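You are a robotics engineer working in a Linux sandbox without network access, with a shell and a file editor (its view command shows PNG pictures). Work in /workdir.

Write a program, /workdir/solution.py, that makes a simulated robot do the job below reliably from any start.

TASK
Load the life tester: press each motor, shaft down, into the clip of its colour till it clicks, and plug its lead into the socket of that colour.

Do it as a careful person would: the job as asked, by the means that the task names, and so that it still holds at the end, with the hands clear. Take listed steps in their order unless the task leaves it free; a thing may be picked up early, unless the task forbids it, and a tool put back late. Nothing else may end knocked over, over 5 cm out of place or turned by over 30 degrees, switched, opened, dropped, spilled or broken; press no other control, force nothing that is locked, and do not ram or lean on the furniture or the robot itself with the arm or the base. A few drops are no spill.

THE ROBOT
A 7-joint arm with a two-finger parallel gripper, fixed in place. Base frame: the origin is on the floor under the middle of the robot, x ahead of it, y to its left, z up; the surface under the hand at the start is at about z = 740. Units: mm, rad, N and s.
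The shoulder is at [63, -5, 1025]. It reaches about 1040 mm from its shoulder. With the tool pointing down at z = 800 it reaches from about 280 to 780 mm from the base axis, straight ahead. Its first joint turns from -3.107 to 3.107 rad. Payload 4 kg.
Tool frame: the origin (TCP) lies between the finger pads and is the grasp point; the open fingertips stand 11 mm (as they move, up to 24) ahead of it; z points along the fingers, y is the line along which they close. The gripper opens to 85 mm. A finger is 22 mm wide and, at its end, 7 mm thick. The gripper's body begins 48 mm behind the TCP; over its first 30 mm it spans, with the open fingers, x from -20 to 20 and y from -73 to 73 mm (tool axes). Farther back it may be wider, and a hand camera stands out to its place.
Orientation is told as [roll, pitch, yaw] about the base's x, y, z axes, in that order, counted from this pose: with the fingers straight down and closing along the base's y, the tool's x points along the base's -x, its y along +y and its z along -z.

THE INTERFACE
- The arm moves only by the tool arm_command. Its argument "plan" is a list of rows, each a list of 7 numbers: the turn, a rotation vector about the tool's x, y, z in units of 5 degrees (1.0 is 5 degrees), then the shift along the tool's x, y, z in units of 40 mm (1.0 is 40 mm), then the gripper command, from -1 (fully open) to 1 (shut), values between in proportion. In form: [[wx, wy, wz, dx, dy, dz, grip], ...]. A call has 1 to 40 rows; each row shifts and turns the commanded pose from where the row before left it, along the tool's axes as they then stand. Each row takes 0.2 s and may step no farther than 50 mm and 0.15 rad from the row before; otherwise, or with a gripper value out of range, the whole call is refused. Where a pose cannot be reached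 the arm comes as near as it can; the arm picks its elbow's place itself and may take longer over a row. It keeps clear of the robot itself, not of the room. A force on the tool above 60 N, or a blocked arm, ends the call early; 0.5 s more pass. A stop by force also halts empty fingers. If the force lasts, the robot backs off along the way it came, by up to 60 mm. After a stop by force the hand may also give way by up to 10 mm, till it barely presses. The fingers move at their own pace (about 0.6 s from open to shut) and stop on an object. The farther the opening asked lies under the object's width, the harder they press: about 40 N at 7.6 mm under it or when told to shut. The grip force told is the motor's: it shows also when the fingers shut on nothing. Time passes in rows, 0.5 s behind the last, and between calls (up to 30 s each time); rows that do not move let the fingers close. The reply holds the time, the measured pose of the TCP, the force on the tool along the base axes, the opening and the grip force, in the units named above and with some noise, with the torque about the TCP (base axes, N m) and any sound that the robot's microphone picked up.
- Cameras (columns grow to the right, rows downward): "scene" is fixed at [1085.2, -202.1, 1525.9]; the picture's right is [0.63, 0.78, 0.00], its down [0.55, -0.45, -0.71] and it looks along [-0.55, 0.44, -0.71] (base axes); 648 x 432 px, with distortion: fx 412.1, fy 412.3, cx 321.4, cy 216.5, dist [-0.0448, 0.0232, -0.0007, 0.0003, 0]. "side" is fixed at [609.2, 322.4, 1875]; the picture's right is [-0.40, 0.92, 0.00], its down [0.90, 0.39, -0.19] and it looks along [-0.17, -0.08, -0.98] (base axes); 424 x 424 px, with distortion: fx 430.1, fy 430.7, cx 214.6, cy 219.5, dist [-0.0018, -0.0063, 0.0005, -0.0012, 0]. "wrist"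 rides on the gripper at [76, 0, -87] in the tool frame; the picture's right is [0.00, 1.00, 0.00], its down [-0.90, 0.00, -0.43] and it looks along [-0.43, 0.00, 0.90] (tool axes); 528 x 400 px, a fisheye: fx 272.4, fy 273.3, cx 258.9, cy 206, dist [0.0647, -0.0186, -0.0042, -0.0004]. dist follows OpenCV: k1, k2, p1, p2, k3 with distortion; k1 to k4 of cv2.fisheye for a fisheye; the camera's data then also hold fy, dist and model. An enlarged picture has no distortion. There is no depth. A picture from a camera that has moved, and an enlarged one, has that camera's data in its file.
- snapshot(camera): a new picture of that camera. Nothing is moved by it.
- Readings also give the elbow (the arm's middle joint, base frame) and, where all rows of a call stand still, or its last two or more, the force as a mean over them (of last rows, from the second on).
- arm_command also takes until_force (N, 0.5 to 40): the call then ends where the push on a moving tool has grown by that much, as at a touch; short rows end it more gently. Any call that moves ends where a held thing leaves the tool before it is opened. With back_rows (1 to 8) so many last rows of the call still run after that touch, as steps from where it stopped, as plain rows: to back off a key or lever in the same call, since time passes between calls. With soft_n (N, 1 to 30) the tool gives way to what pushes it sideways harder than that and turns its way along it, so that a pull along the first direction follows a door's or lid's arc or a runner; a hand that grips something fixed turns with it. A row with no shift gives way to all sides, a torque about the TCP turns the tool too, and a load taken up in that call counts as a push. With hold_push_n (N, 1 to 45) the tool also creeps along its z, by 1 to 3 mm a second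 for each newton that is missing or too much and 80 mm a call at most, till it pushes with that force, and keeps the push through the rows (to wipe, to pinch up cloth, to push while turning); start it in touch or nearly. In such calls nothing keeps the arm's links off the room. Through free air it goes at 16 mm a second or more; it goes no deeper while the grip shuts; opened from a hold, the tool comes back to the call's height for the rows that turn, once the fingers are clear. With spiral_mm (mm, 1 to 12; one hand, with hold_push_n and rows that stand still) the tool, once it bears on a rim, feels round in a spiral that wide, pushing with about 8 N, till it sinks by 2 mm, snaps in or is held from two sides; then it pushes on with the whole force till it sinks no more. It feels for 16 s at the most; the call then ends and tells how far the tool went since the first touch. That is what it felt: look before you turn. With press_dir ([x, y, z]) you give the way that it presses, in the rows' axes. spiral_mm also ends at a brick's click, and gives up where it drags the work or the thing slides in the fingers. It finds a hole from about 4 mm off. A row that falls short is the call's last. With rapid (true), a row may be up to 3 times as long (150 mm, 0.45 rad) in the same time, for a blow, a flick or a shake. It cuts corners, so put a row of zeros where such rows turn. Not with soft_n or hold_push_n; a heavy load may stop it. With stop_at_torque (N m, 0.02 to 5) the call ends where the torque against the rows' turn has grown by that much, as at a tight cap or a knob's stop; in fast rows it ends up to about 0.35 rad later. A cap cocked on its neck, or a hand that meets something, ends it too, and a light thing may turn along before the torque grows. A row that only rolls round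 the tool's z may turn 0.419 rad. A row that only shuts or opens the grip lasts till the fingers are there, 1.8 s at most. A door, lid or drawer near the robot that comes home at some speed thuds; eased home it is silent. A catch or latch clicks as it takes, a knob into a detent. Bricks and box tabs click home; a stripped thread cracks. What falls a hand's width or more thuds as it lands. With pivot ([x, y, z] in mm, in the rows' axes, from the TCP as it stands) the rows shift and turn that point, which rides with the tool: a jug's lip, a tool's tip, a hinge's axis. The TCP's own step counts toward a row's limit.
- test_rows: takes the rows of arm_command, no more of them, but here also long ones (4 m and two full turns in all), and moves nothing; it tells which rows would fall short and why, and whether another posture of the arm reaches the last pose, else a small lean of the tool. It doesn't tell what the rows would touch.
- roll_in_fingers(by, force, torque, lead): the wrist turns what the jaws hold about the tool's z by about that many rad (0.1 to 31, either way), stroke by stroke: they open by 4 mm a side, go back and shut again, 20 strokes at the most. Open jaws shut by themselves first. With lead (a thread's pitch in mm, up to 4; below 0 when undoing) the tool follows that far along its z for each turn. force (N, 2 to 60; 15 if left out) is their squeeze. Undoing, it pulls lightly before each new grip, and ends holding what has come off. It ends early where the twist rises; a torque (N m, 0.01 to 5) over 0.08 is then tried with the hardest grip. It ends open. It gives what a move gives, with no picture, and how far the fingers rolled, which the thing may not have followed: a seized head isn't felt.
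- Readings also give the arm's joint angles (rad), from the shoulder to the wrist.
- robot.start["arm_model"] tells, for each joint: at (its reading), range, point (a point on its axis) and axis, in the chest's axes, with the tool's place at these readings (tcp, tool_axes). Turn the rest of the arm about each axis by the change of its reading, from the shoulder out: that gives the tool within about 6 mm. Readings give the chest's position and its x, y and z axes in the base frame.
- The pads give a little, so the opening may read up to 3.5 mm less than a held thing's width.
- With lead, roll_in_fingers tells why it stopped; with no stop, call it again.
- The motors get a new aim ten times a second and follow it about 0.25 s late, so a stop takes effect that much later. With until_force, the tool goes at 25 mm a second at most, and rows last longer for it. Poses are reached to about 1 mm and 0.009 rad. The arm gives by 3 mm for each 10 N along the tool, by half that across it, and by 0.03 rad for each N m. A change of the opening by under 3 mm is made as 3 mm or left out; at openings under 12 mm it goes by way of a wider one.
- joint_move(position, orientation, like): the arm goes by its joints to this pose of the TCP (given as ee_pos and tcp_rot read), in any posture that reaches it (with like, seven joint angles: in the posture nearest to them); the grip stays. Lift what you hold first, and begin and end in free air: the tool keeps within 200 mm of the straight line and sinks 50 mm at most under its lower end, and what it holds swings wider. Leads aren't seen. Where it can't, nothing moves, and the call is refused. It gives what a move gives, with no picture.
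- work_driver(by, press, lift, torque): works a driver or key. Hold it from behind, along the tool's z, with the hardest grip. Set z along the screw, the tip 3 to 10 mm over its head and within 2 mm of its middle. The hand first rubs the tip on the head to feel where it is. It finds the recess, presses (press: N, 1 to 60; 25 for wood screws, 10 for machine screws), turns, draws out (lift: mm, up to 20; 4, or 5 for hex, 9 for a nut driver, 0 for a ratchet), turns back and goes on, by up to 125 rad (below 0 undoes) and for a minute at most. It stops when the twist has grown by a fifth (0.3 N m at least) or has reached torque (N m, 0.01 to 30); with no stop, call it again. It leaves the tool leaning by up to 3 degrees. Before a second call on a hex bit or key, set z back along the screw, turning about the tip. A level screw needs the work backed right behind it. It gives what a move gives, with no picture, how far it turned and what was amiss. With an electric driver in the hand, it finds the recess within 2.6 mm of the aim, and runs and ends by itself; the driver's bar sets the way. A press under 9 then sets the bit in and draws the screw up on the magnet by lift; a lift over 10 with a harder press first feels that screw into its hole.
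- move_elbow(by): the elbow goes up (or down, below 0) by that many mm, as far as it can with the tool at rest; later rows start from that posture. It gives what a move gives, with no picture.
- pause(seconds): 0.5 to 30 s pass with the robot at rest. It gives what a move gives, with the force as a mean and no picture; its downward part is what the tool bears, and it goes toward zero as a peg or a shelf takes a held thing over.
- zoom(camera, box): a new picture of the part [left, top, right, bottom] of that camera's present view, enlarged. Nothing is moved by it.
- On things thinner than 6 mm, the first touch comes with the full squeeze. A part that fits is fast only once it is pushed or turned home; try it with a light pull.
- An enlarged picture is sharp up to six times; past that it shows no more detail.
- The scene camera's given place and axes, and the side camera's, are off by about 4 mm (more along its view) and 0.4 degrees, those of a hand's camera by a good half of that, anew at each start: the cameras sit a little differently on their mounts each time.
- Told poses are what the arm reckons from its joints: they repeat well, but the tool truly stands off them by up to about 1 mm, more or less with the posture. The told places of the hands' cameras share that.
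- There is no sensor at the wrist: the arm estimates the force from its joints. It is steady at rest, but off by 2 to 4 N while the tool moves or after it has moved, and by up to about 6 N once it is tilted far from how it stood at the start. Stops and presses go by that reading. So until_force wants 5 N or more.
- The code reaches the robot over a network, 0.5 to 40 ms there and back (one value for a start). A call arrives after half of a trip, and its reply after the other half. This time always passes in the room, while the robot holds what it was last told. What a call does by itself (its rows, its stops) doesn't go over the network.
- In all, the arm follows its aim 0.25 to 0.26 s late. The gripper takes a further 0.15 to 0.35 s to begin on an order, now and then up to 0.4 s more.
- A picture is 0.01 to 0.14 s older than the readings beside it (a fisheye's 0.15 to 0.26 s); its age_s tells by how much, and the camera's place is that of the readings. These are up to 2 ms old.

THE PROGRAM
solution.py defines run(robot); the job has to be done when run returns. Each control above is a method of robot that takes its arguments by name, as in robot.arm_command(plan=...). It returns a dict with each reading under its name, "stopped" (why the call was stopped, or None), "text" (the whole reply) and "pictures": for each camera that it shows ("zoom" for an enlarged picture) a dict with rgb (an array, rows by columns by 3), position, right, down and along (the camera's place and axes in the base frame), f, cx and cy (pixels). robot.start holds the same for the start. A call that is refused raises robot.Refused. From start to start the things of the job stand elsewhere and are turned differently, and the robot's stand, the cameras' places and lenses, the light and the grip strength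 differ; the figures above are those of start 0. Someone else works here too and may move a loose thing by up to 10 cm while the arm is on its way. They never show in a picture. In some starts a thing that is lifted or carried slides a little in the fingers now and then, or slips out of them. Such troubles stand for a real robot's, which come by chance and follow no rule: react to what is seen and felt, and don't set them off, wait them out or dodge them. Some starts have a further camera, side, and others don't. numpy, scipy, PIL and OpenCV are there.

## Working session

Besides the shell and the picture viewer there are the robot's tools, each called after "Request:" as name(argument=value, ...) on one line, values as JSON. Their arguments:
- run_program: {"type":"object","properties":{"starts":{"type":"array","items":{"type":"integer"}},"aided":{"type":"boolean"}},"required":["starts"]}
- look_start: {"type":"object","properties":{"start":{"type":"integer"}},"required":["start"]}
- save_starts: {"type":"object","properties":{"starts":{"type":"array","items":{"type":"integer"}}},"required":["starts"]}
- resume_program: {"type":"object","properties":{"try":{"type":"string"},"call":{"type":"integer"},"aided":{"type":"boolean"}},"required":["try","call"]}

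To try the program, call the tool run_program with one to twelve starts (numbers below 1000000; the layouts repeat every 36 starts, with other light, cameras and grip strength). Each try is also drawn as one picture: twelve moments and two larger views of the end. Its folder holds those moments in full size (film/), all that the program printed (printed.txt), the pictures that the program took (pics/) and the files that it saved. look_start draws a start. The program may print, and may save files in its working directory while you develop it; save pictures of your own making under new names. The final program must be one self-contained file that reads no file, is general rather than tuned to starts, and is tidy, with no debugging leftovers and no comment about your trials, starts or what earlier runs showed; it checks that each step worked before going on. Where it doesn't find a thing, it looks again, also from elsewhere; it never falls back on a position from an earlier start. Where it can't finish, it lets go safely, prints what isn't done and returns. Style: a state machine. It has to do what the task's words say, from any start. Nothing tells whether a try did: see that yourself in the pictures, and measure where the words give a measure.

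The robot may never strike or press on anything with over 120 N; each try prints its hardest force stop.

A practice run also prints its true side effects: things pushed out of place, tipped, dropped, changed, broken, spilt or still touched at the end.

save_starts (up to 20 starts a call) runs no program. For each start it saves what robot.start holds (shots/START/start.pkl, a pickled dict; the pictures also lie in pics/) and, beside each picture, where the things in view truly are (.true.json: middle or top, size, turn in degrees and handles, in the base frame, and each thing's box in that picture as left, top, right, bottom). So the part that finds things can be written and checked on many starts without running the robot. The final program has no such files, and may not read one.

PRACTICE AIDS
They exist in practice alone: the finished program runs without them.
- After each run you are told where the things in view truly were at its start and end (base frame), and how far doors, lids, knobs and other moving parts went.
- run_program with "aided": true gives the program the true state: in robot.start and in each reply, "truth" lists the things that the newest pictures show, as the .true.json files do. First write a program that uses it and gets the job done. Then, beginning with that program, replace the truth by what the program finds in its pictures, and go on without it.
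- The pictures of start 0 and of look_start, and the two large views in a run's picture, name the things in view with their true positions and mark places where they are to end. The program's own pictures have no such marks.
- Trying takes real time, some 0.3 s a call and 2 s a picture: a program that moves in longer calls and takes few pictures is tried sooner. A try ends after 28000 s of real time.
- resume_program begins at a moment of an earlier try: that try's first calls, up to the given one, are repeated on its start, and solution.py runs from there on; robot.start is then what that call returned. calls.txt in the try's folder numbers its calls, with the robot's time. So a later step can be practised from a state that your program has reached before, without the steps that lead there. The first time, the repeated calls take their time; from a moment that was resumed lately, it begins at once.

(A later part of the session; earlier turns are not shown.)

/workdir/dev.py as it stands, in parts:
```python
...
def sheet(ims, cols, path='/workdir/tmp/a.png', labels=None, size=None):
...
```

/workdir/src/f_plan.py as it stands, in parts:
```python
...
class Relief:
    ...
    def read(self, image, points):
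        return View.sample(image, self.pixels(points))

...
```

Request:
run_program(starts=[1000,1001,1002,1003,1004,1005,1006,1007,1008,1009,1010,1011])

```text
start 1000: the program ran to its end; ended at 1174 s after 500 calls; force stops 0; side effects: none; picture: runs/044_start1000/film.png
truly, at the start (base frame, mm): motor lead middle [363.0, -50.0, 744.0]; red test motor middle [271.0, -102.0, 752.0], turned 35.0 degrees; red-banded plug middle [456.0, 28.0, 746.0], turned -86.0 degrees; motor lead middle [701.0, -465.0, 755.0]; yellow test motor middle [743.0, -451.0, 752.0], turned 63.0 degrees; yellow-banded plug middle [662.0, -425.0, 746.0], turned -83.0 degrees; motor lead middle [370.0, -37.0, 757.0]; green test motor middle [411.0, -51.0, 752.0], turned -29.0 degrees; green-banded plug middle [439.0, -29.0, 746.0], turned -102.0 degrees; motor lead middle [468.0, -609.0, 744.0]; blue test motor middle [414.0, -618.0, 752.0], turned -17.0 degrees; blue-banded plug middle [587.0, -609.0, 746.0], turned -107.0 degrees; motor lead middle [583.0, 130.0, 745.0]; orange test motor middle [641.0, 148.0, 752.0], turned 160.0 degrees; orange-banded plug middle [614.0, 79.0, 746.0], turned -129.0 degrees; motor lead middle [545.0, -463.0, 745.0]
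truly, at the end (base frame, mm): motor lead middle [483.0, -85.0, 808.0]; red test motor middle [550.0, -95.0, 810.0], turned -21.0 degrees; red-banded plug middle [503.0, -95.0, 767.0], turned -90.0 degrees; motor lead middle [506.0, -133.0, 792.0]; yellow test motor middle [550.0, -157.0, 810.0], turned -34.0 degrees; yellow-banded plug middle [503.0, -157.0, 767.0], turned 90.0 degrees; motor lead middle [490.0, -232.0, 825.0]; green test motor middle [550.0, -219.0, 810.0], turned -8.0 degrees; green-banded plug middle [503.0, -219.0, 767.0], turned -90.0 degrees; motor lead middle [500.0, -300.0, 794.0]; blue test motor middle [550.0, -281.0, 810.0], turned 5.0 degrees; blue-banded plug middle [503.0, -281.0, 767.0], turned 90.0 degrees; motor lead middle [505.0, -354.0, 794.0]; orange test motor middle [550.0, -343.0, 810.0], turned 13.0 degrees; orange-banded plug middle [503.0, -343.0, 767.0], turned -90.0 degrees; motor lead middle [507.0, -417.0, 803.0]
Black: the grip didn't take.

start 1001: the program ran to its end; ended at 1778 s after 741 calls; force stops 0; side effects: none; picture: runs/044_start1001/film.png
truly, at the start (base frame, mm): motor lead middle [558.0, 97.0, 747.0]; red test motor middle [472.0, 126.0, 752.0], turned -91.0 degrees; red-banded plug middle [636.0, 129.0, 746.0], turned -92.0 degrees; motor lead middle [448.0, -238.0, 745.0]; yellow test motor middle [425.0, -111.0, 752.0], turned 165.0 degrees; yellow-banded plug middle [509.0, -338.0, 746.0], turned -101.0 degrees; motor lead middle [514.0, 67.0, 749.0]; green test motor middle [458.0, 62.0, 752.0], turned -56.0 degrees; green-banded plug middle [636.0, 68.0, 746.0], turned -79.0 degrees; motor lead middle [517.0, -538.0, 745.0]; blue test motor middle [457.0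, -556.0, 752.0], turned 69.0 degrees; blue-banded plug middle [637.0, -558.0, 746.0], turned -117.0 degrees; motor lead middle [281.0, 16.0, 711.0]; orange test motor middle [366.0, 27.0, 752.0], turned 148.0 degrees; orange-banded plug middle [252.0, 21.0, 606.0], turned -164.0 degrees; motor lead middle [689.0, -459.0, 749.0]
truly, at the end (base frame, mm): motor lead middle [564.0, -29.0, 795.0]; red test motor middle [600.0, -45.0, 810.0], turned 11.0 degrees; red-banded plug middle [553.0, -45.0, 767.0], turned -90.0 degrees; motor lead middle [558.0, -67.0, 791.0]; yellow test motor middle [600.0, -107.0, 810.0], turned 7.0 degrees; yellow-banded plug middle [553.0, -106.0, 767.0], turned -94.0 degrees; motor lead middle [560.0, -160.0, 789.0]; green test motor middle [600.0, -169.0, 810.0], turned 43.0 degrees; green-banded plug middle [553.0, -169.0, 768.0], turned 91.0 degrees; motor lead middle [544.0, -247.0, 821.0]; blue test motor middle [600.0, -231.0, 810.0], turned 21.0 degrees; blue-banded plug middle [553.0, -231.0, 767.0], turned -90.0 degrees; motor lead middle [552.0, -306.0, 793.0]; orange test motor middle [600.0, -293.0, 810.0], turned -31.0 degrees; orange-banded plug middle [553.0, -293.0, 767.0], turned -90.0 degrees; motor lead middle [565.0, -364.0, 805.0]
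Black: the carry was given up.
Black: the grip didn't take.
Green: the plug isn't flush in its socket.
Green: the plug isn't flush in its socket.
Red: the plug isn't flush in its socket.
Red: the plug isn't flush in its socket.
Red: the plug isn't flush in its socket.

start 1002: the program ran to its end; ended at 1865 s after 854 calls; force stops 0; side effects: none; picture: runs/044_start1002/film.png
truly, at the start (base frame, mm): motor lead middle [346.0, 524.0, 744.0]; red test motor middle [311.0, 483.0, 752.0], turned 8.0 degrees; red-banded plug middle [430.0, 612.0, 746.0], turned -47.0 degrees; motor lead middle [781.0, 53.0, 760.0]; yellow test motor middle [837.0, 58.0, 752.0], turned 10.0 degrees; yellow-banded plug middle [762.0, 124.0, 746.0], turned -15.0 degrees; motor lead middle [491.0, 425.0, 745.0]; green test motor middle [553.0, 320.0, 752.0], turned -106.0 degrees; green-banded plug middle [491.0, 543.0, 746.0], turned -38.0 degrees; motor lead middle [855.0, 43.0, 750.0]; blue test motor middle [801.0, 8.0, 752.0], turned -22.0 degrees; blue-banded plug middle [918.0, 124.0, 746.0], turned -41.0 degrees; motor lead middle [399.0, 419.0, 748.0]; orange test motor middle [433.0, 425.0, 752.0], turned 87.0 degrees; orange-banded plug middle [349.0, 482.0, 746.0], turned -51.0 degrees; motor lead middle [803.0, 89.0, 752.0]
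truly, at the end (base frame, mm): motor lead middle [477.0, 453.0, 784.0]; red test motor middle [527.0, 463.0, 810.0], turned 52.0 degrees; red-banded plug middle [494.0, 430.0, 767.0], turned 135.0 degrees; motor lead middle [551.0, 370.0, 808.0]; yellow test motor middle [571.0, 419.0, 810.0], turned -77.0 degrees; yellow-banded plug middle [537.0, 386.0, 766.0], turned -45.0 degrees; motor lead middle [590.0, 318.0, 804.0]; green test motor middle [615.0, 375.0, 810.0], turned 40.0 degrees; green-banded plug middle [581.0, 342.0, 767.0], turned -45.0 degrees; motor lead middle [639.0, 300.0, 800.0]; blue test motor middle [658.0, 331.0, 810.0], turned -9.0 degrees; blue-banded plug middle [626.0, 298.0, 767.0], turned -45.0 degrees; motor lead middle [658.0, 269.0, 792.0]; orange test motor middle [702.0, 288.0, 810.0], turned 42.0 degrees; orange-banded plug middle [669.0, 255.0, 767.0], turned 135.0 degrees; motor lead middle [722.0, 205.0, 784.0]
Yellow: the motor isn't to be seen.
Yellow: the plug isn't to be seen.
Yellow: the motor isn't to be seen.
Yellow: the plug isn't to be seen.
Yellow: the motor isn't to be seen.
Yellow: the plug isn't to be seen.
Yellow: the motor isn't to be seen.
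Yellow: the plug isn't to be seen.
Yellow: the motor isn't to be seen.
Yellow: it had to be moved aside again.

start 1003: the program ran to its end; ended at 1468 s after 588 calls; force stops 0; side effects: none; picture: runs/044_start1003/film.png
truly, at the start (base frame, mm): motor lead middle [489.0, 115.0, 753.0]; red test motor middle [420.0, 135.0, 752.0], turned 115.0 degrees; red-banded plug middle [587.0, 129.0, 746.0], turned -90.0 degrees; motor lead middle [467.0, -436.0, 743.0]; yellow test motor middle [414.0, -433.0, 752.0], turned 16.0 degrees; yellow-banded plug middle [586.0, -441.0, 746.0], turned -92.0 degrees; motor lead middle [423.0, 24.0, 747.0]; green test motor middle [434.0, 57.0, 753.0], turned 30.0 degrees; green-banded plug middle [417.0, -40.0, 746.0], turned -112.0 degrees; motor lead middle [489.0, -548.0, 751.0]; blue test motor middle [422.0, -561.0, 752.0], turned -74.0 degrees; blue-banded plug middle [587.0, -559.0, 746.0], turned -112.0 degrees; motor lead middle [442.0, 189.0, 743.0]; orange test motor middle [458.0, 184.0, 754.0], turned 107.0 degrees; orange-banded plug middle [481.0, 141.0, 746.0], turned -67.0 degrees; motor lead middle [506.0, -408.0, 744.0]
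truly, at the end (base frame, mm): motor lead middle [514.0, -50.0, 802.0]; red test motor middle [550.0, -45.0, 810.0], turned -6.0 degrees; red-banded plug middle [503.0, -45.0, 767.0], turned -90.0 degrees; motor lead middle [504.0, -137.0, 798.0]; yellow test motor middle [550.0, -107.0, 810.0], turned 8.0 degrees; yellow-banded plug middle [503.0, -107.0, 767.0], turned 90.0 degrees; motor lead middle [510.0, -184.0, 797.0]; green test motor middle [550.0, -169.0, 810.0], turned -52.0 degrees; green-banded plug middle [503.0, -169.0, 767.0], turned 91.0 degrees; motor lead middle [509.0, -241.0, 820.0]; blue test motor middle [550.0, -231.0, 810.0], turned 23.0 degrees; blue-banded plug middle [503.0, -231.0, 767.0], turned -90.0 degrees; motor lead middle [514.0, -291.0, 805.0]; orange test motor middle [550.0, -293.0, 810.0], turned 37.0 degrees; orange-banded plug middle [503.0, -293.0, 767.0], turned 90.0 degrees; motor lead middle [497.0, -379.0, 802.0]
Black: the grip didn't take.
Black: the grip didn't take.
Black: it had to be moved aside again.

start 1004: the program ran to its end; ended at 1588 s after 657 calls; force stops 0; side effects: none; picture: runs/044_start1004/film.png
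truly, at the start (base frame, mm): motor lead middle [483.0, 486.0, 747.0]; red test motor middle [417.0, 487.0, 752.0], turned -4.0 degrees; red-banded plug middle [587.0, 479.0, 746.0], turned -94.0 degrees; motor lead middle [357.0, 35.0, 743.0]; yellow test motor middle [362.0, 122.0, 752.0], turned 47.0 degrees; yellow-banded plug middle [391.0, -78.0, 746.0], turned -112.0 degrees; motor lead middle [530.0, 359.0, 753.0]; green test motor middle [445.0, 320.0, 752.0], turned -146.0 degrees; green-banded plug middle [624.0, 434.0, 746.0], turned -64.0 degrees; motor lead middle [502.0, -23.0, 748.0]; blue test motor middle [574.0, -80.0, 752.0], turned -54.0 degrees; blue-banded plug middle [434.0, 76.0, 747.0], turned 101.0 degrees; motor lead middle [464.0, 537.0, 744.0]; orange test motor middle [468.0, 563.0, 752.0], turned -117.0 degrees; orange-banded plug middle [473.0, 442.0, 746.0], turned -127.0 degrees; motor lead middle [660.0, -150.0, 745.0]
truly, at the end (base frame, mm): motor lead middle [513.0, 335.0, 799.0]; red test motor middle [550.0, 305.0, 810.0], turned -35.0 degrees; red-banded plug middle [503.0, 305.0, 767.0], turned -90.0 degrees; motor lead middle [494.0, 251.0, 781.0]; yellow test motor middle [550.0, 243.0, 810.0], turned 10.0 degrees; yellow-banded plug middle [503.0, 243.0, 767.0], turned 90.0 degrees; motor lead middle [496.0, 199.0, 794.0]; green test motor middle [550.0, 181.0, 810.0], turned 96.0 degrees; green-banded plug middle [503.0, 181.0, 767.0], turned 90.0 degrees; motor lead middle [503.0, 145.0, 798.0]; blue test motor middle [550.0, 119.0, 810.0], turned -33.0 degrees; blue-banded plug middle [503.0, 119.0, 767.0], turned -90.0 degrees; motor lead middle [516.0, 25.0, 800.0]; orange test motor middle [550.0, 57.0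, 810.0], turned -33.0 degrees; orange-banded plug middle [503.0, 56.0, 767.0], turned 94.0 degrees; motor lead middle [507.0, -22.0, 797.0]
Orange: the grip didn't take.
Orange: the grip didn't take.
Orange: the grip didn't take.
Orange: the plug isn't flush in its socket.
Black: the plug isn't flush in its socket.
Black: the plug isn't flush in its socket.

start 1005: the program ran to its end; ended at 1120 s after 499 calls; force stops 0; side effects: none; picture: runs/044_start1005/film.png
truly, at the start (base frame, mm): motor lead middle [761.0, -42.0, 745.0]; red test motor middle [703.0, -16.0, 752.0], turned 11.0 degrees; red-banded plug middle [827.0, -145.0, 746.0], turned -162.0 degrees; motor lead middle [251.0, -452.0, 746.0]; yellow test motor middle [182.0, -553.0, 752.0], turned -172.0 degrees; yellow-banded plug middle [345.0, -394.0, 746.0], turned -124.0 degrees; motor lead middle [694.0, -117.0, 743.0]; green test motor middle [657.0, -74.0, 753.0], turned -40.0 degrees; green-banded plug middle [780.0, -192.0, 746.0], turned -104.0 degrees; motor lead middle [433.0, -661.0, 752.0]; blue test motor middle [440.0, -694.0, 752.0], turned 7.0 degrees; blue-banded plug middle [471.0, -612.0, 746.0], turned -142.0 degrees; motor lead middle [795.0, -7.0, 745.0]; orange test motor middle [746.0, 26.0, 752.0], turned 5.0 degrees; orange-banded plug middle [866.0, -105.0, 746.0], turned -129.0 degrees; motor lead middle [307.0, -500.0, 748.0]
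truly, at the end (base frame, mm): motor lead middle [673.0, -196.0, 800.0]; red test motor middle [675.0, -244.0, 810.0], turned -108.0 degrees; red-banded plug middle [643.0, -211.0, 767.0], turned 45.0 degrees; motor lead middle [588.0, -273.0, 789.0]; yellow test motor middle [632.0, -288.0, 810.0], turned -57.0 degrees; yellow-banded plug middle [599.0, -254.0, 767.0], turned -135.0 degrees; motor lead middle [576.0, -275.0, 801.0]; green test motor middle [588.0, -331.0, 810.0], turned -67.0 degrees; green-banded plug middle [554.0, -298.0, 767.0], turned 46.0 degrees; motor lead middle [531.0, -327.0, 797.0]; blue test motor middle [544.0, -375.0, 810.0], turned -123.0 degrees; blue-banded plug middle [511.0, -342.0, 767.0], turned 45.0 degrees; motor lead middle [496.0, -371.0, 802.0]; orange test motor middle [500.0, -419.0, 810.0], turned -68.0 degrees; orange-banded plug middle [467.0, -386.0, 767.0], turned 45.0 degrees; motor lead middle [452.0, -412.0, 801.0]

start 1006: the program ran to its end; ended at 2014 s after 864 calls; force stops 0; side effects: none; picture: runs/044_start1006/film.png
truly, at the start (base frame, mm): motor lead middle [757.0, 131.0, 751.0]; red test motor middle [777.0, 135.0, 752.0], turned -18.0 degrees; red-banded plug middle [752.0, 146.0, 746.0], turned -96.0 degrees; motor lead middle [572.0, -437.0, 743.0]; yellow test motor middle [517.0, -448.0, 752.0], turned 12.0 degrees; yellow-banded plug middle [687.0, -439.0, 746.0], turned -113.0 degrees; motor lead middle [569.0, 88.0, 745.0]; green test motor middle [510.0, 76.0, 752.0], turned 41.0 degrees; green-banded plug middle [687.0, 69.0, 746.0], turned -93.0 degrees; motor lead middle [603.0, -560.0, 759.0]; blue test motor middle [627.0, -590.0, 752.0], turned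 -114.0 degrees; blue-banded plug middle [672.0, -552.0, 746.0], turned -98.0 degrees; motor lead middle [589.0, -14.0, 745.0]; orange test motor middle [573.0, -131.0, 752.0], turned -155.0 degrees; orange-banded plug middle [679.0, 53.0, 746.0], turned -91.0 degrees; motor lead middle [595.0, -431.0, 747.0]
truly, at the end (base frame, mm): motor lead middle [588.0, -23.0, 813.0]; red test motor middle [650.0, -45.0, 810.0], turned 54.0 degrees; red-banded plug middle [603.0, -45.0, 767.0], turned -90.0 degrees; motor lead middle [601.0, -123.0, 793.0]; yellow test motor middle [650.0, -107.0, 810.0], turned -12.0 degrees; yellow-banded plug middle [603.0, -107.0, 767.0], turned 90.0 degrees; motor lead middle [601.0, -179.0, 814.0]; green test motor middle [650.0, -169.0, 810.0], turned 20.0 degrees; green-banded plug middle [603.0, -169.0, 767.0], turned -90.0 degrees; motor lead middle [618.0, -216.0, 799.0]; blue test motor middle [650.0, -231.0, 810.0], turned 29.0 degrees; blue-banded plug middle [602.0, -271.0, 748.0], turned -179.0 degrees; motor lead middle [597.0, -314.0, 788.0]; orange test motor middle [650.0, -293.0, 810.0], turned -19.0 degrees; orange-banded plug middle [603.0, -293.0, 767.0], turned -90.0 degrees; motor lead middle [608.0, -347.0, 792.0]
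Black: the grip didn't take.
Blue: the grip didn't take.
Blue: there is no way to take the plug.
Blue: there is no way to take the plug.
Blue: the motor has come loose.
Blue: the plug isn't to be seen.
Blue: there is no way to take the plug.
Blue: there is no way to take the plug.
Blue: there is no way to take the plug.
Blue: there is no way to take the plug.
Blue: there is no way to take the plug.
Red: the grip didn't take.
Blue: there is no way to take the plug.
Blue: there is no way to take the plug.
Blue: there is no way to take the plug.
Blue: there is no way to take the plug.
Blue: there is no way to take the plug.
Blue: there is no way to take the plug.
Blue: there is no way to take the plug.
Blue: there is no way to take the plug.
Blue: there is no way to take the plug.
Blue: there is no way to take the plug.
Blue: there is no way to take the plug.
Blue: the motor has come loose.
Blue: the plug isn't to be seen.
Blue: there is no way to take the plug.
Not done: the blue lead is not plugged in.

start 1007: the program ran to its end; ended at 1316 s after 554 calls; force stops 0; side effects: none; picture: runs/044_start1007/film.png
truly, at the start (base frame, mm): motor lead middle [518.0, 76.0, 743.0]; red test motor middle [461.0, 87.0, 752.0], turned 33.0 degrees; red-banded plug middle [637.0, 76.0, 746.0], turned -62.0 degrees; motor lead middle [520.0, -488.0, 744.0]; yellow test motor middle [465.0, -499.0, 752.0], turned -6.0 degrees; yellow-banded plug middle [637.0, -489.0, 746.0], turned -110.0 degrees; motor lead middle [592.0, -28.0, 759.0]; green test motor middle [673.0, 10.0, 752.0], turned 170.0 degrees; green-banded plug middle [571.0, -14.0, 746.0], turned -62.0 degrees; motor lead middle [502.0, -649.0, 750.0]; blue test motor middle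 [475.0, -704.0, 752.0], turned -130.0 degrees; blue-banded plug middle [602.0, -685.0, 746.0], turned -115.0 degrees; motor lead middle [588.0, 45.0, 746.0]; orange test motor middle [618.0, 28.0, 752.0], turned -137.0 degrees; orange-banded plug middle [600.0, 128.0, 746.0], turned -83.0 degrees; motor lead middle [525.0, -567.0, 751.0]
truly, at the end (base frame, mm): motor lead middle [552.0, -83.0, 794.0]; red test motor middle [600.0, -95.0, 810.0], turned 23.0 degrees; red-banded plug middle [553.0, -95.0, 767.0], turned 90.0 degrees; motor lead middle [548.0, -177.0, 794.0]; yellow test motor middle [600.0, -157.0, 810.0], turned -19.0 degrees; yellow-banded plug middle [553.0, -157.0, 767.0], turned 90.0 degrees; motor lead middle [552.0, -199.0, 789.0]; green test motor middle [600.0, -219.0, 810.0], turned 9.0 degrees; green-banded plug middle [553.0, -219.0, 767.0], turned 90.0 degrees; motor lead middle [549.0, -287.0, 827.0]; blue test motor middle [600.0, -281.0, 810.0], turned -2.0 degrees; blue-banded plug middle [553.0, -281.0, 767.0], turned -90.0 degrees; motor lead middle [559.0, -352.0, 797.0]; orange test motor middle [600.0, -343.0, 810.0], turned 9.0 degrees; orange-banded plug middle [553.0, -343.0, 767.0], turned 90.0 degrees; motor lead middle [576.0, -435.0, 793.0]
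Black: the motor isn't to be seen.
Black: it had to be moved aside again.

start 1008: the program ran to its end; ended at 1178 s after 499 calls; force stops 0; side effects: none; picture: runs/044_start1008/film.png
truly, at the start (base frame, mm): motor lead middle [442.0, 634.0, 749.0]; red test motor middle [443.0, 686.0, 752.0], turned -8.0 degrees; red-banded plug middle [451.0, 565.0, 746.0], turned -43.0 degrees; motor lead middle [726.0, 103.0, 751.0]; yellow test motor middle [683.0, 53.0, 752.0], turned -59.0 degrees; yellow-banded plug middle [796.0, 176.0, 746.0], turned -73.0 degrees; motor lead middle [386.0, 353.0, 745.0]; green test motor middle [394.0, 330.0, 752.0], turned 67.0 degrees; green-banded plug middle [402.0, 451.0, 746.0], turned -23.0 degrees; motor lead middle [801.0, 3.0, 745.0]; blue test motor middle [770.0, -36.0, 752.0], turned 35.0 degrees; blue-banded plug middle [882.0, 89.0, 746.0], turned -46.0 degrees; motor lead middle [272.0, 536.0, 744.0]; orange test motor middle [238.0, 496.0, 752.0], turned 71.0 degrees; orange-banded plug middle [351.0, 619.0, 746.0], turned -51.0 degrees; motor lead middle [773.0, 28.0, 743.0]
truly, at the end (base frame, mm): motor lead middle [469.0, 396.0, 794.0]; red test motor middle [492.0, 428.0, 810.0], turned 17.0 degrees; red-banded plug middle [459.0, 395.0, 767.0], turned 135.0 degrees; motor lead middle [523.0, 351.0, 811.0]; yellow test motor middle [535.0, 384.0, 810.0], turned 72.0 degrees; yellow-banded plug middle [503.0, 351.0, 767.0], turned -45.0 degrees; motor lead middle [564.0, 306.0, 804.0]; green test motor middle [579.0, 340.0, 810.0], turned 14.0 degrees; green-banded plug middle [546.0, 307.0, 767.0], turned 135.0 degrees; motor lead middle [600.0, 241.0, 802.0]; blue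 test motor middle [623.0, 296.0, 810.0], turned 16.0 degrees; blue-banded plug middle [590.0, 263.0, 767.0], turned 135.0 degrees; motor lead middle [641.0, 209.0, 793.0]; orange test motor middle [667.0, 252.0, 810.0], turned 56.0 degrees; orange-banded plug middle [634.0, 219.0, 767.0], turned 135.0 degrees; motor lead middle [704.0, 162.0, 803.0]

start 1009: the program ran to its end; ended at 1200 s after 486 calls; force stops 0; side effects: none; picture: runs/044_start1009/film.png
truly, at the start (base frame, mm): motor lead middle [480.0, 229.0, 747.0]; red test motor middle [472.0, 119.0, 752.0], turned -130.0 degrees; red-banded plug middle [554.0, 310.0, 746.0], turned -94.0 degrees; motor lead middle [673.0, -249.0, 748.0]; yellow test motor middle [743.0, -227.0, 752.0], turned -20.0 degrees; yellow-banded plug middle [707.0, -240.0, 746.0], turned -119.0 degrees; motor lead middle [518.0, 264.0, 744.0]; green test motor middle [465.0, 261.0, 752.0], turned -6.0 degrees; green-banded plug middle [636.0, 268.0, 746.0], turned -84.0 degrees; motor lead middle [519.0, -362.0, 743.0]; blue test motor middle [463.0, -353.0, 752.0], turned 18.0 degrees; blue-banded plug middle [637.0, -364.0, 746.0], turned -67.0 degrees; motor lead middle [513.0, 395.0, 746.0]; orange test motor middle [455.0, 390.0, 752.0], turned 97.0 degrees; orange-banded plug middle [637.0, 388.0, 746.0], turned -87.0 degrees; motor lead middle [513.0, -297.0, 749.0]
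truly, at the end (base frame, mm): motor lead middle [554.0, 183.0, 795.0]; red test motor middle [600.0, 155.0, 810.0], turned -11.0 degrees; red-banded plug middle [553.0, 155.0, 767.0], turned -90.0 degrees; motor lead middle [542.0, 113.0, 805.0]; yellow test motor middle [600.0, 93.0, 810.0], turned -22.0 degrees; yellow-banded plug middle [553.0, 93.0, 767.0], turned 90.0 degrees; motor lead middle [551.0, 59.0, 786.0]; green test motor middle [600.0, 31.0, 810.0], turned 20.0 degrees; green-banded plug middle [553.0, 31.0, 767.0], turned 90.0 degrees; motor lead middle [553.0, -19.0, 794.0]; blue test motor middle [600.0, -31.0, 810.0], turned 17.0 degrees; blue-banded plug middle [553.0, -31.0, 767.0], turned 90.0 degrees; motor lead middle [553.0, -69.0, 788.0]; orange test motor middle [600.0, -93.0, 810.0], turned 119.0 degrees; orange-banded plug middle [553.0, -93.0, 767.0], turned -90.0 degrees; motor lead middle [564.0, -122.0, 797.0]
Orange: the carry was given up.

start 1010: the program ran to its end; ended at 1210 s after 569 calls; force stops 0; side effects: none; picture: runs/044_start1010/film.png
truly, at the start (base frame, mm): motor lead middle [198.0, 672.0, 744.0]; red test motor middle [165.0, 623.0, 752.0], turned -27.0 degrees; red-banded plug middle [287.0, 755.0, 746.0], turned -65.0 degrees; motor lead middle [568.0, 323.0, 752.0]; yellow test motor middle [504.0, 389.0, 752.0], turned -162.0 degrees; yellow-banded plug middle [678.0, 299.0, 746.0], turned -76.0 degrees; motor lead middle [362.0, 412.0, 745.0]; green test motor middle [392.0, 290.0, 752.0], turned -11.0 degrees; green-banded plug middle [341.0, 516.0, 746.0], turned -51.0 degrees; motor lead middle [569.0, 233.0, 748.0]; blue test motor middle [488.0, 247.0, 752.0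], turned -176.0 degrees; blue-banded plug middle [673.0, 199.0, 746.0], turned -49.0 degrees; motor lead middle [223.0, 791.0, 745.0]; orange test motor middle [212.0, 752.0, 752.0], turned -119.0 degrees; orange-banded plug middle [228.0, 871.0, 746.0], turned -21.0 degrees; motor lead middle [601.0, 262.0, 745.0]
truly, at the end (base frame, mm): motor lead middle [339.0, 598.0, 788.0]; red test motor middle [386.0, 604.0, 810.0], turned 8.0 degrees; red-banded plug middle [352.0, 572.0, 767.0], turned 135.0 degrees; motor lead middle [376.0, 529.0, 813.0]; yellow test motor middle [429.0, 561.0, 810.0], turned 101.0 degrees; yellow-banded plug middle [397.0, 528.0, 767.0], turned 135.0 degrees; motor lead middle [458.0, 468.0, 787.0]; green test motor middle [473.0, 517.0, 810.0], turned 56.0 degrees; green-banded plug middle [440.0, 484.0, 767.0], turned -45.0 degrees; motor lead middle [469.0, 451.0, 787.0]; blue test motor middle [517.0, 473.0, 810.0], turned 39.0 degrees; blue-banded plug middle [484.0, 440.0, 767.0], turned -45.0 degrees; motor lead middle [512.0, 421.0, 802.0]; orange test motor middle [561.0, 429.0, 810.0], turned 20.0 degrees; orange-banded plug middle [528.0, 396.0, 767.0], turned -45.0 degrees; motor lead middle [551.0, 374.0, 798.0]
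Red: the carry was given up.

start 1011: the program ran to its end; ended at 1537 s after 605 calls; force stops 0; side effects: none; picture: runs/044_start1011/film.png
truly, at the start (base frame, mm): motor lead middle [713.0, 283.0, 747.0]; red test motor middle [740.0, 360.0, 752.0], turned 52.0 degrees; red-banded plug middle [733.0, 228.0, 746.0], turned -79.0 degrees; motor lead middle [516.0, -355.0, 743.0]; yellow test motor middle [456.0, -346.0, 752.0], turned 140.0 degrees; yellow-banded plug middle [637.0, -341.0, 746.0], turned -90.0 degrees; motor lead middle [515.0, 180.0, 746.0]; green test motor middle [456.0, 166.0, 752.0], turned -85.0 degrees; green-banded plug middle [637.0, 171.0, 746.0], turned -116.0 degrees; motor lead middle [506.0, -452.0, 745.0]; blue test motor middle [455.0, -461.0, 753.0], turned 99.0 degrees; blue-banded plug middle [607.0, -419.0, 746.0], turned -71.0 degrees; motor lead middle [585.0, 138.0, 750.0]; orange test motor middle [531.0, 75.0, 752.0], turned 99.0 degrees; orange-banded plug middle [681.0, 190.0, 746.0], turned -104.0 degrees; motor lead middle [552.0, -435.0, 749.0]
truly, at the end (base frame, mm): motor lead middle [557.0, 81.0, 792.0]; red test motor middle [600.0, 55.0, 810.0], turned -58.0 degrees; red-banded plug middle [553.0, 55.0, 766.0], turned -90.0 degrees; motor lead middle [560.0, -24.0, 800.0]; yellow test motor middle [600.0, -7.0, 810.0], turned -94.0 degrees; yellow-banded plug middle [553.0, -7.0, 767.0], turned -90.0 degrees; motor lead middle [552.0, -86.0, 789.0]; green test motor middle [600.0, -69.0, 810.0], turned 12.0 degrees; green-banded plug middle [553.0, -69.0, 767.0], turned 90.0 degrees; motor lead middle [552.0, -140.0, 794.0]; blue test motor middle [600.0, -131.0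, 810.0], turned 24.0 degrees; blue-banded plug middle [553.0, -131.0, 767.0], turned 90.0 degrees; motor lead middle [558.0, -209.0, 795.0]; orange test motor middle [600.0, -193.0, 810.0], turned -71.0 degrees; orange-banded plug middle [553.0, -193.0, 767.0], turned -90.0 degrees; motor lead middle [556.0, -265.0, 794.0]
Orange: it had to be moved aside again.
Green: it had to be moved aside again.
Yellow: the carry was given up.
```

```bash
cd /workdir && ls runs/044_start1006/ && ls runs/044_start1006/pics | wc -l && ls runs/044_start1006/pics | tail -4 && ls runs/044_start1006/film | tail -5 && cat > q.py <<'E'
# q.py RUN SIZE COLS i j k ... : pictures by index (negative from the end), or a:b:step
import sys,glob,numpy as np,cv2
from PIL import Image
exec(open('dev.py').read())
F=sorted(glob.glob(f'runs/{sys.argv[1]}/pics/*.png'),key=lambda f:int(os.path.basename(f).split('_')[0]))
ix=[]
for a in sys.argv[4:]: ix+=list(range(*map(int,a.split(':')))) if ':' in a else [int(a)]
sheet([(255*(np.array(Image.open(F[i]).convert('RGB'))/255)**0.75).astype(np.uint8) for i in ix],int(sys.argv[3]),labels=[f'{i} {os.path.basename(F[i])[:4]}' for i in ix],size=int(sys.argv[2]))
print(len(F))
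E
python q.py 044_start1006 250 8 44:108:2
```

```text
calls.txt
film
film.png
pics
printed.txt
solution.py
270
925_zoom.json
925_zoom.png
928_zoom.json
928_zoom.png
07_911s.png
08_1129s.png
09_1390s.png
10_1646s.png
11_2014s.png
135
```

View /workdir/tmp/a.png

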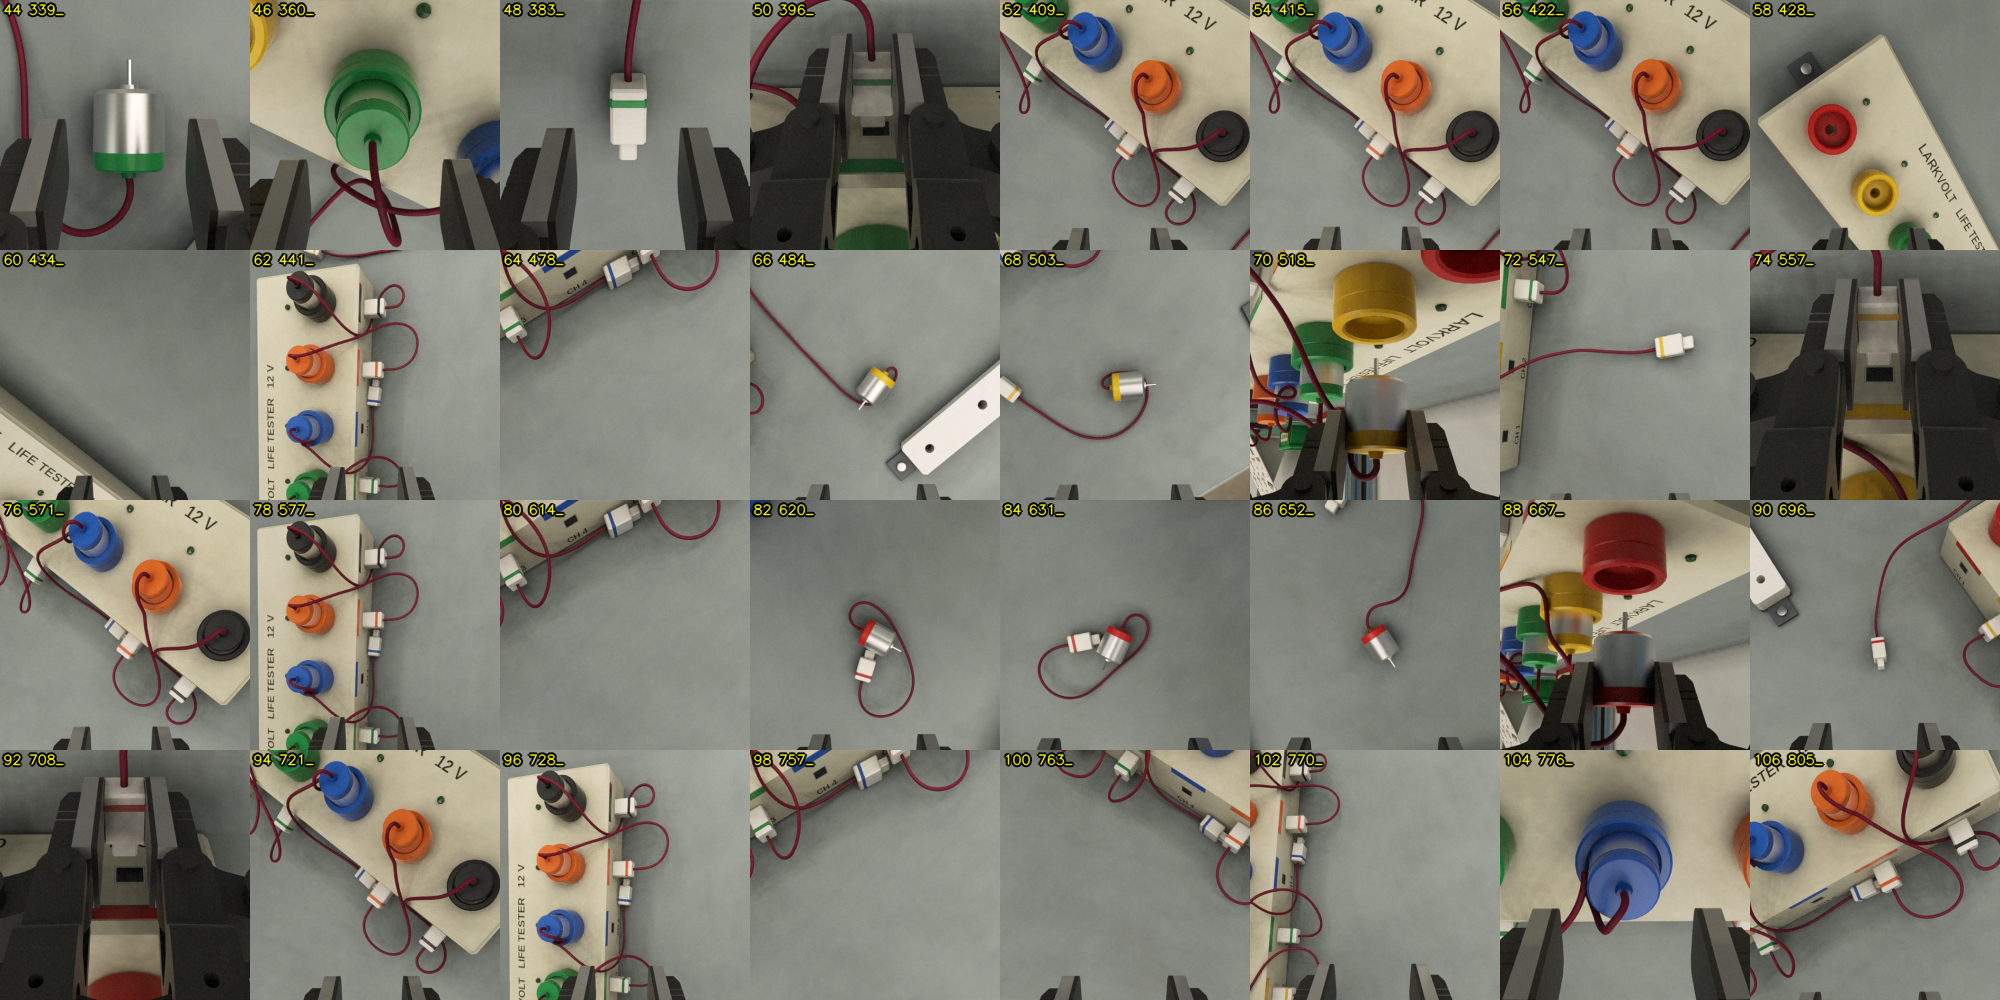

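```bash
cd /workdir && python q.py 044_start1006 240 8 28:44; python - <<'E'
import re
L=open('/workdir/runs/044_start1006/calls.txt').read().split('\n')
z=[l.split()[0] for l in L if l.endswith('zoom')]
print(z[28:46], len(z))
E
```

```text
135
['203', '206', '217', '226', '249', '252', '255', '263', '266', '269', '272', '275', '292', '295', '306', '315', '334', '337'] 132
```

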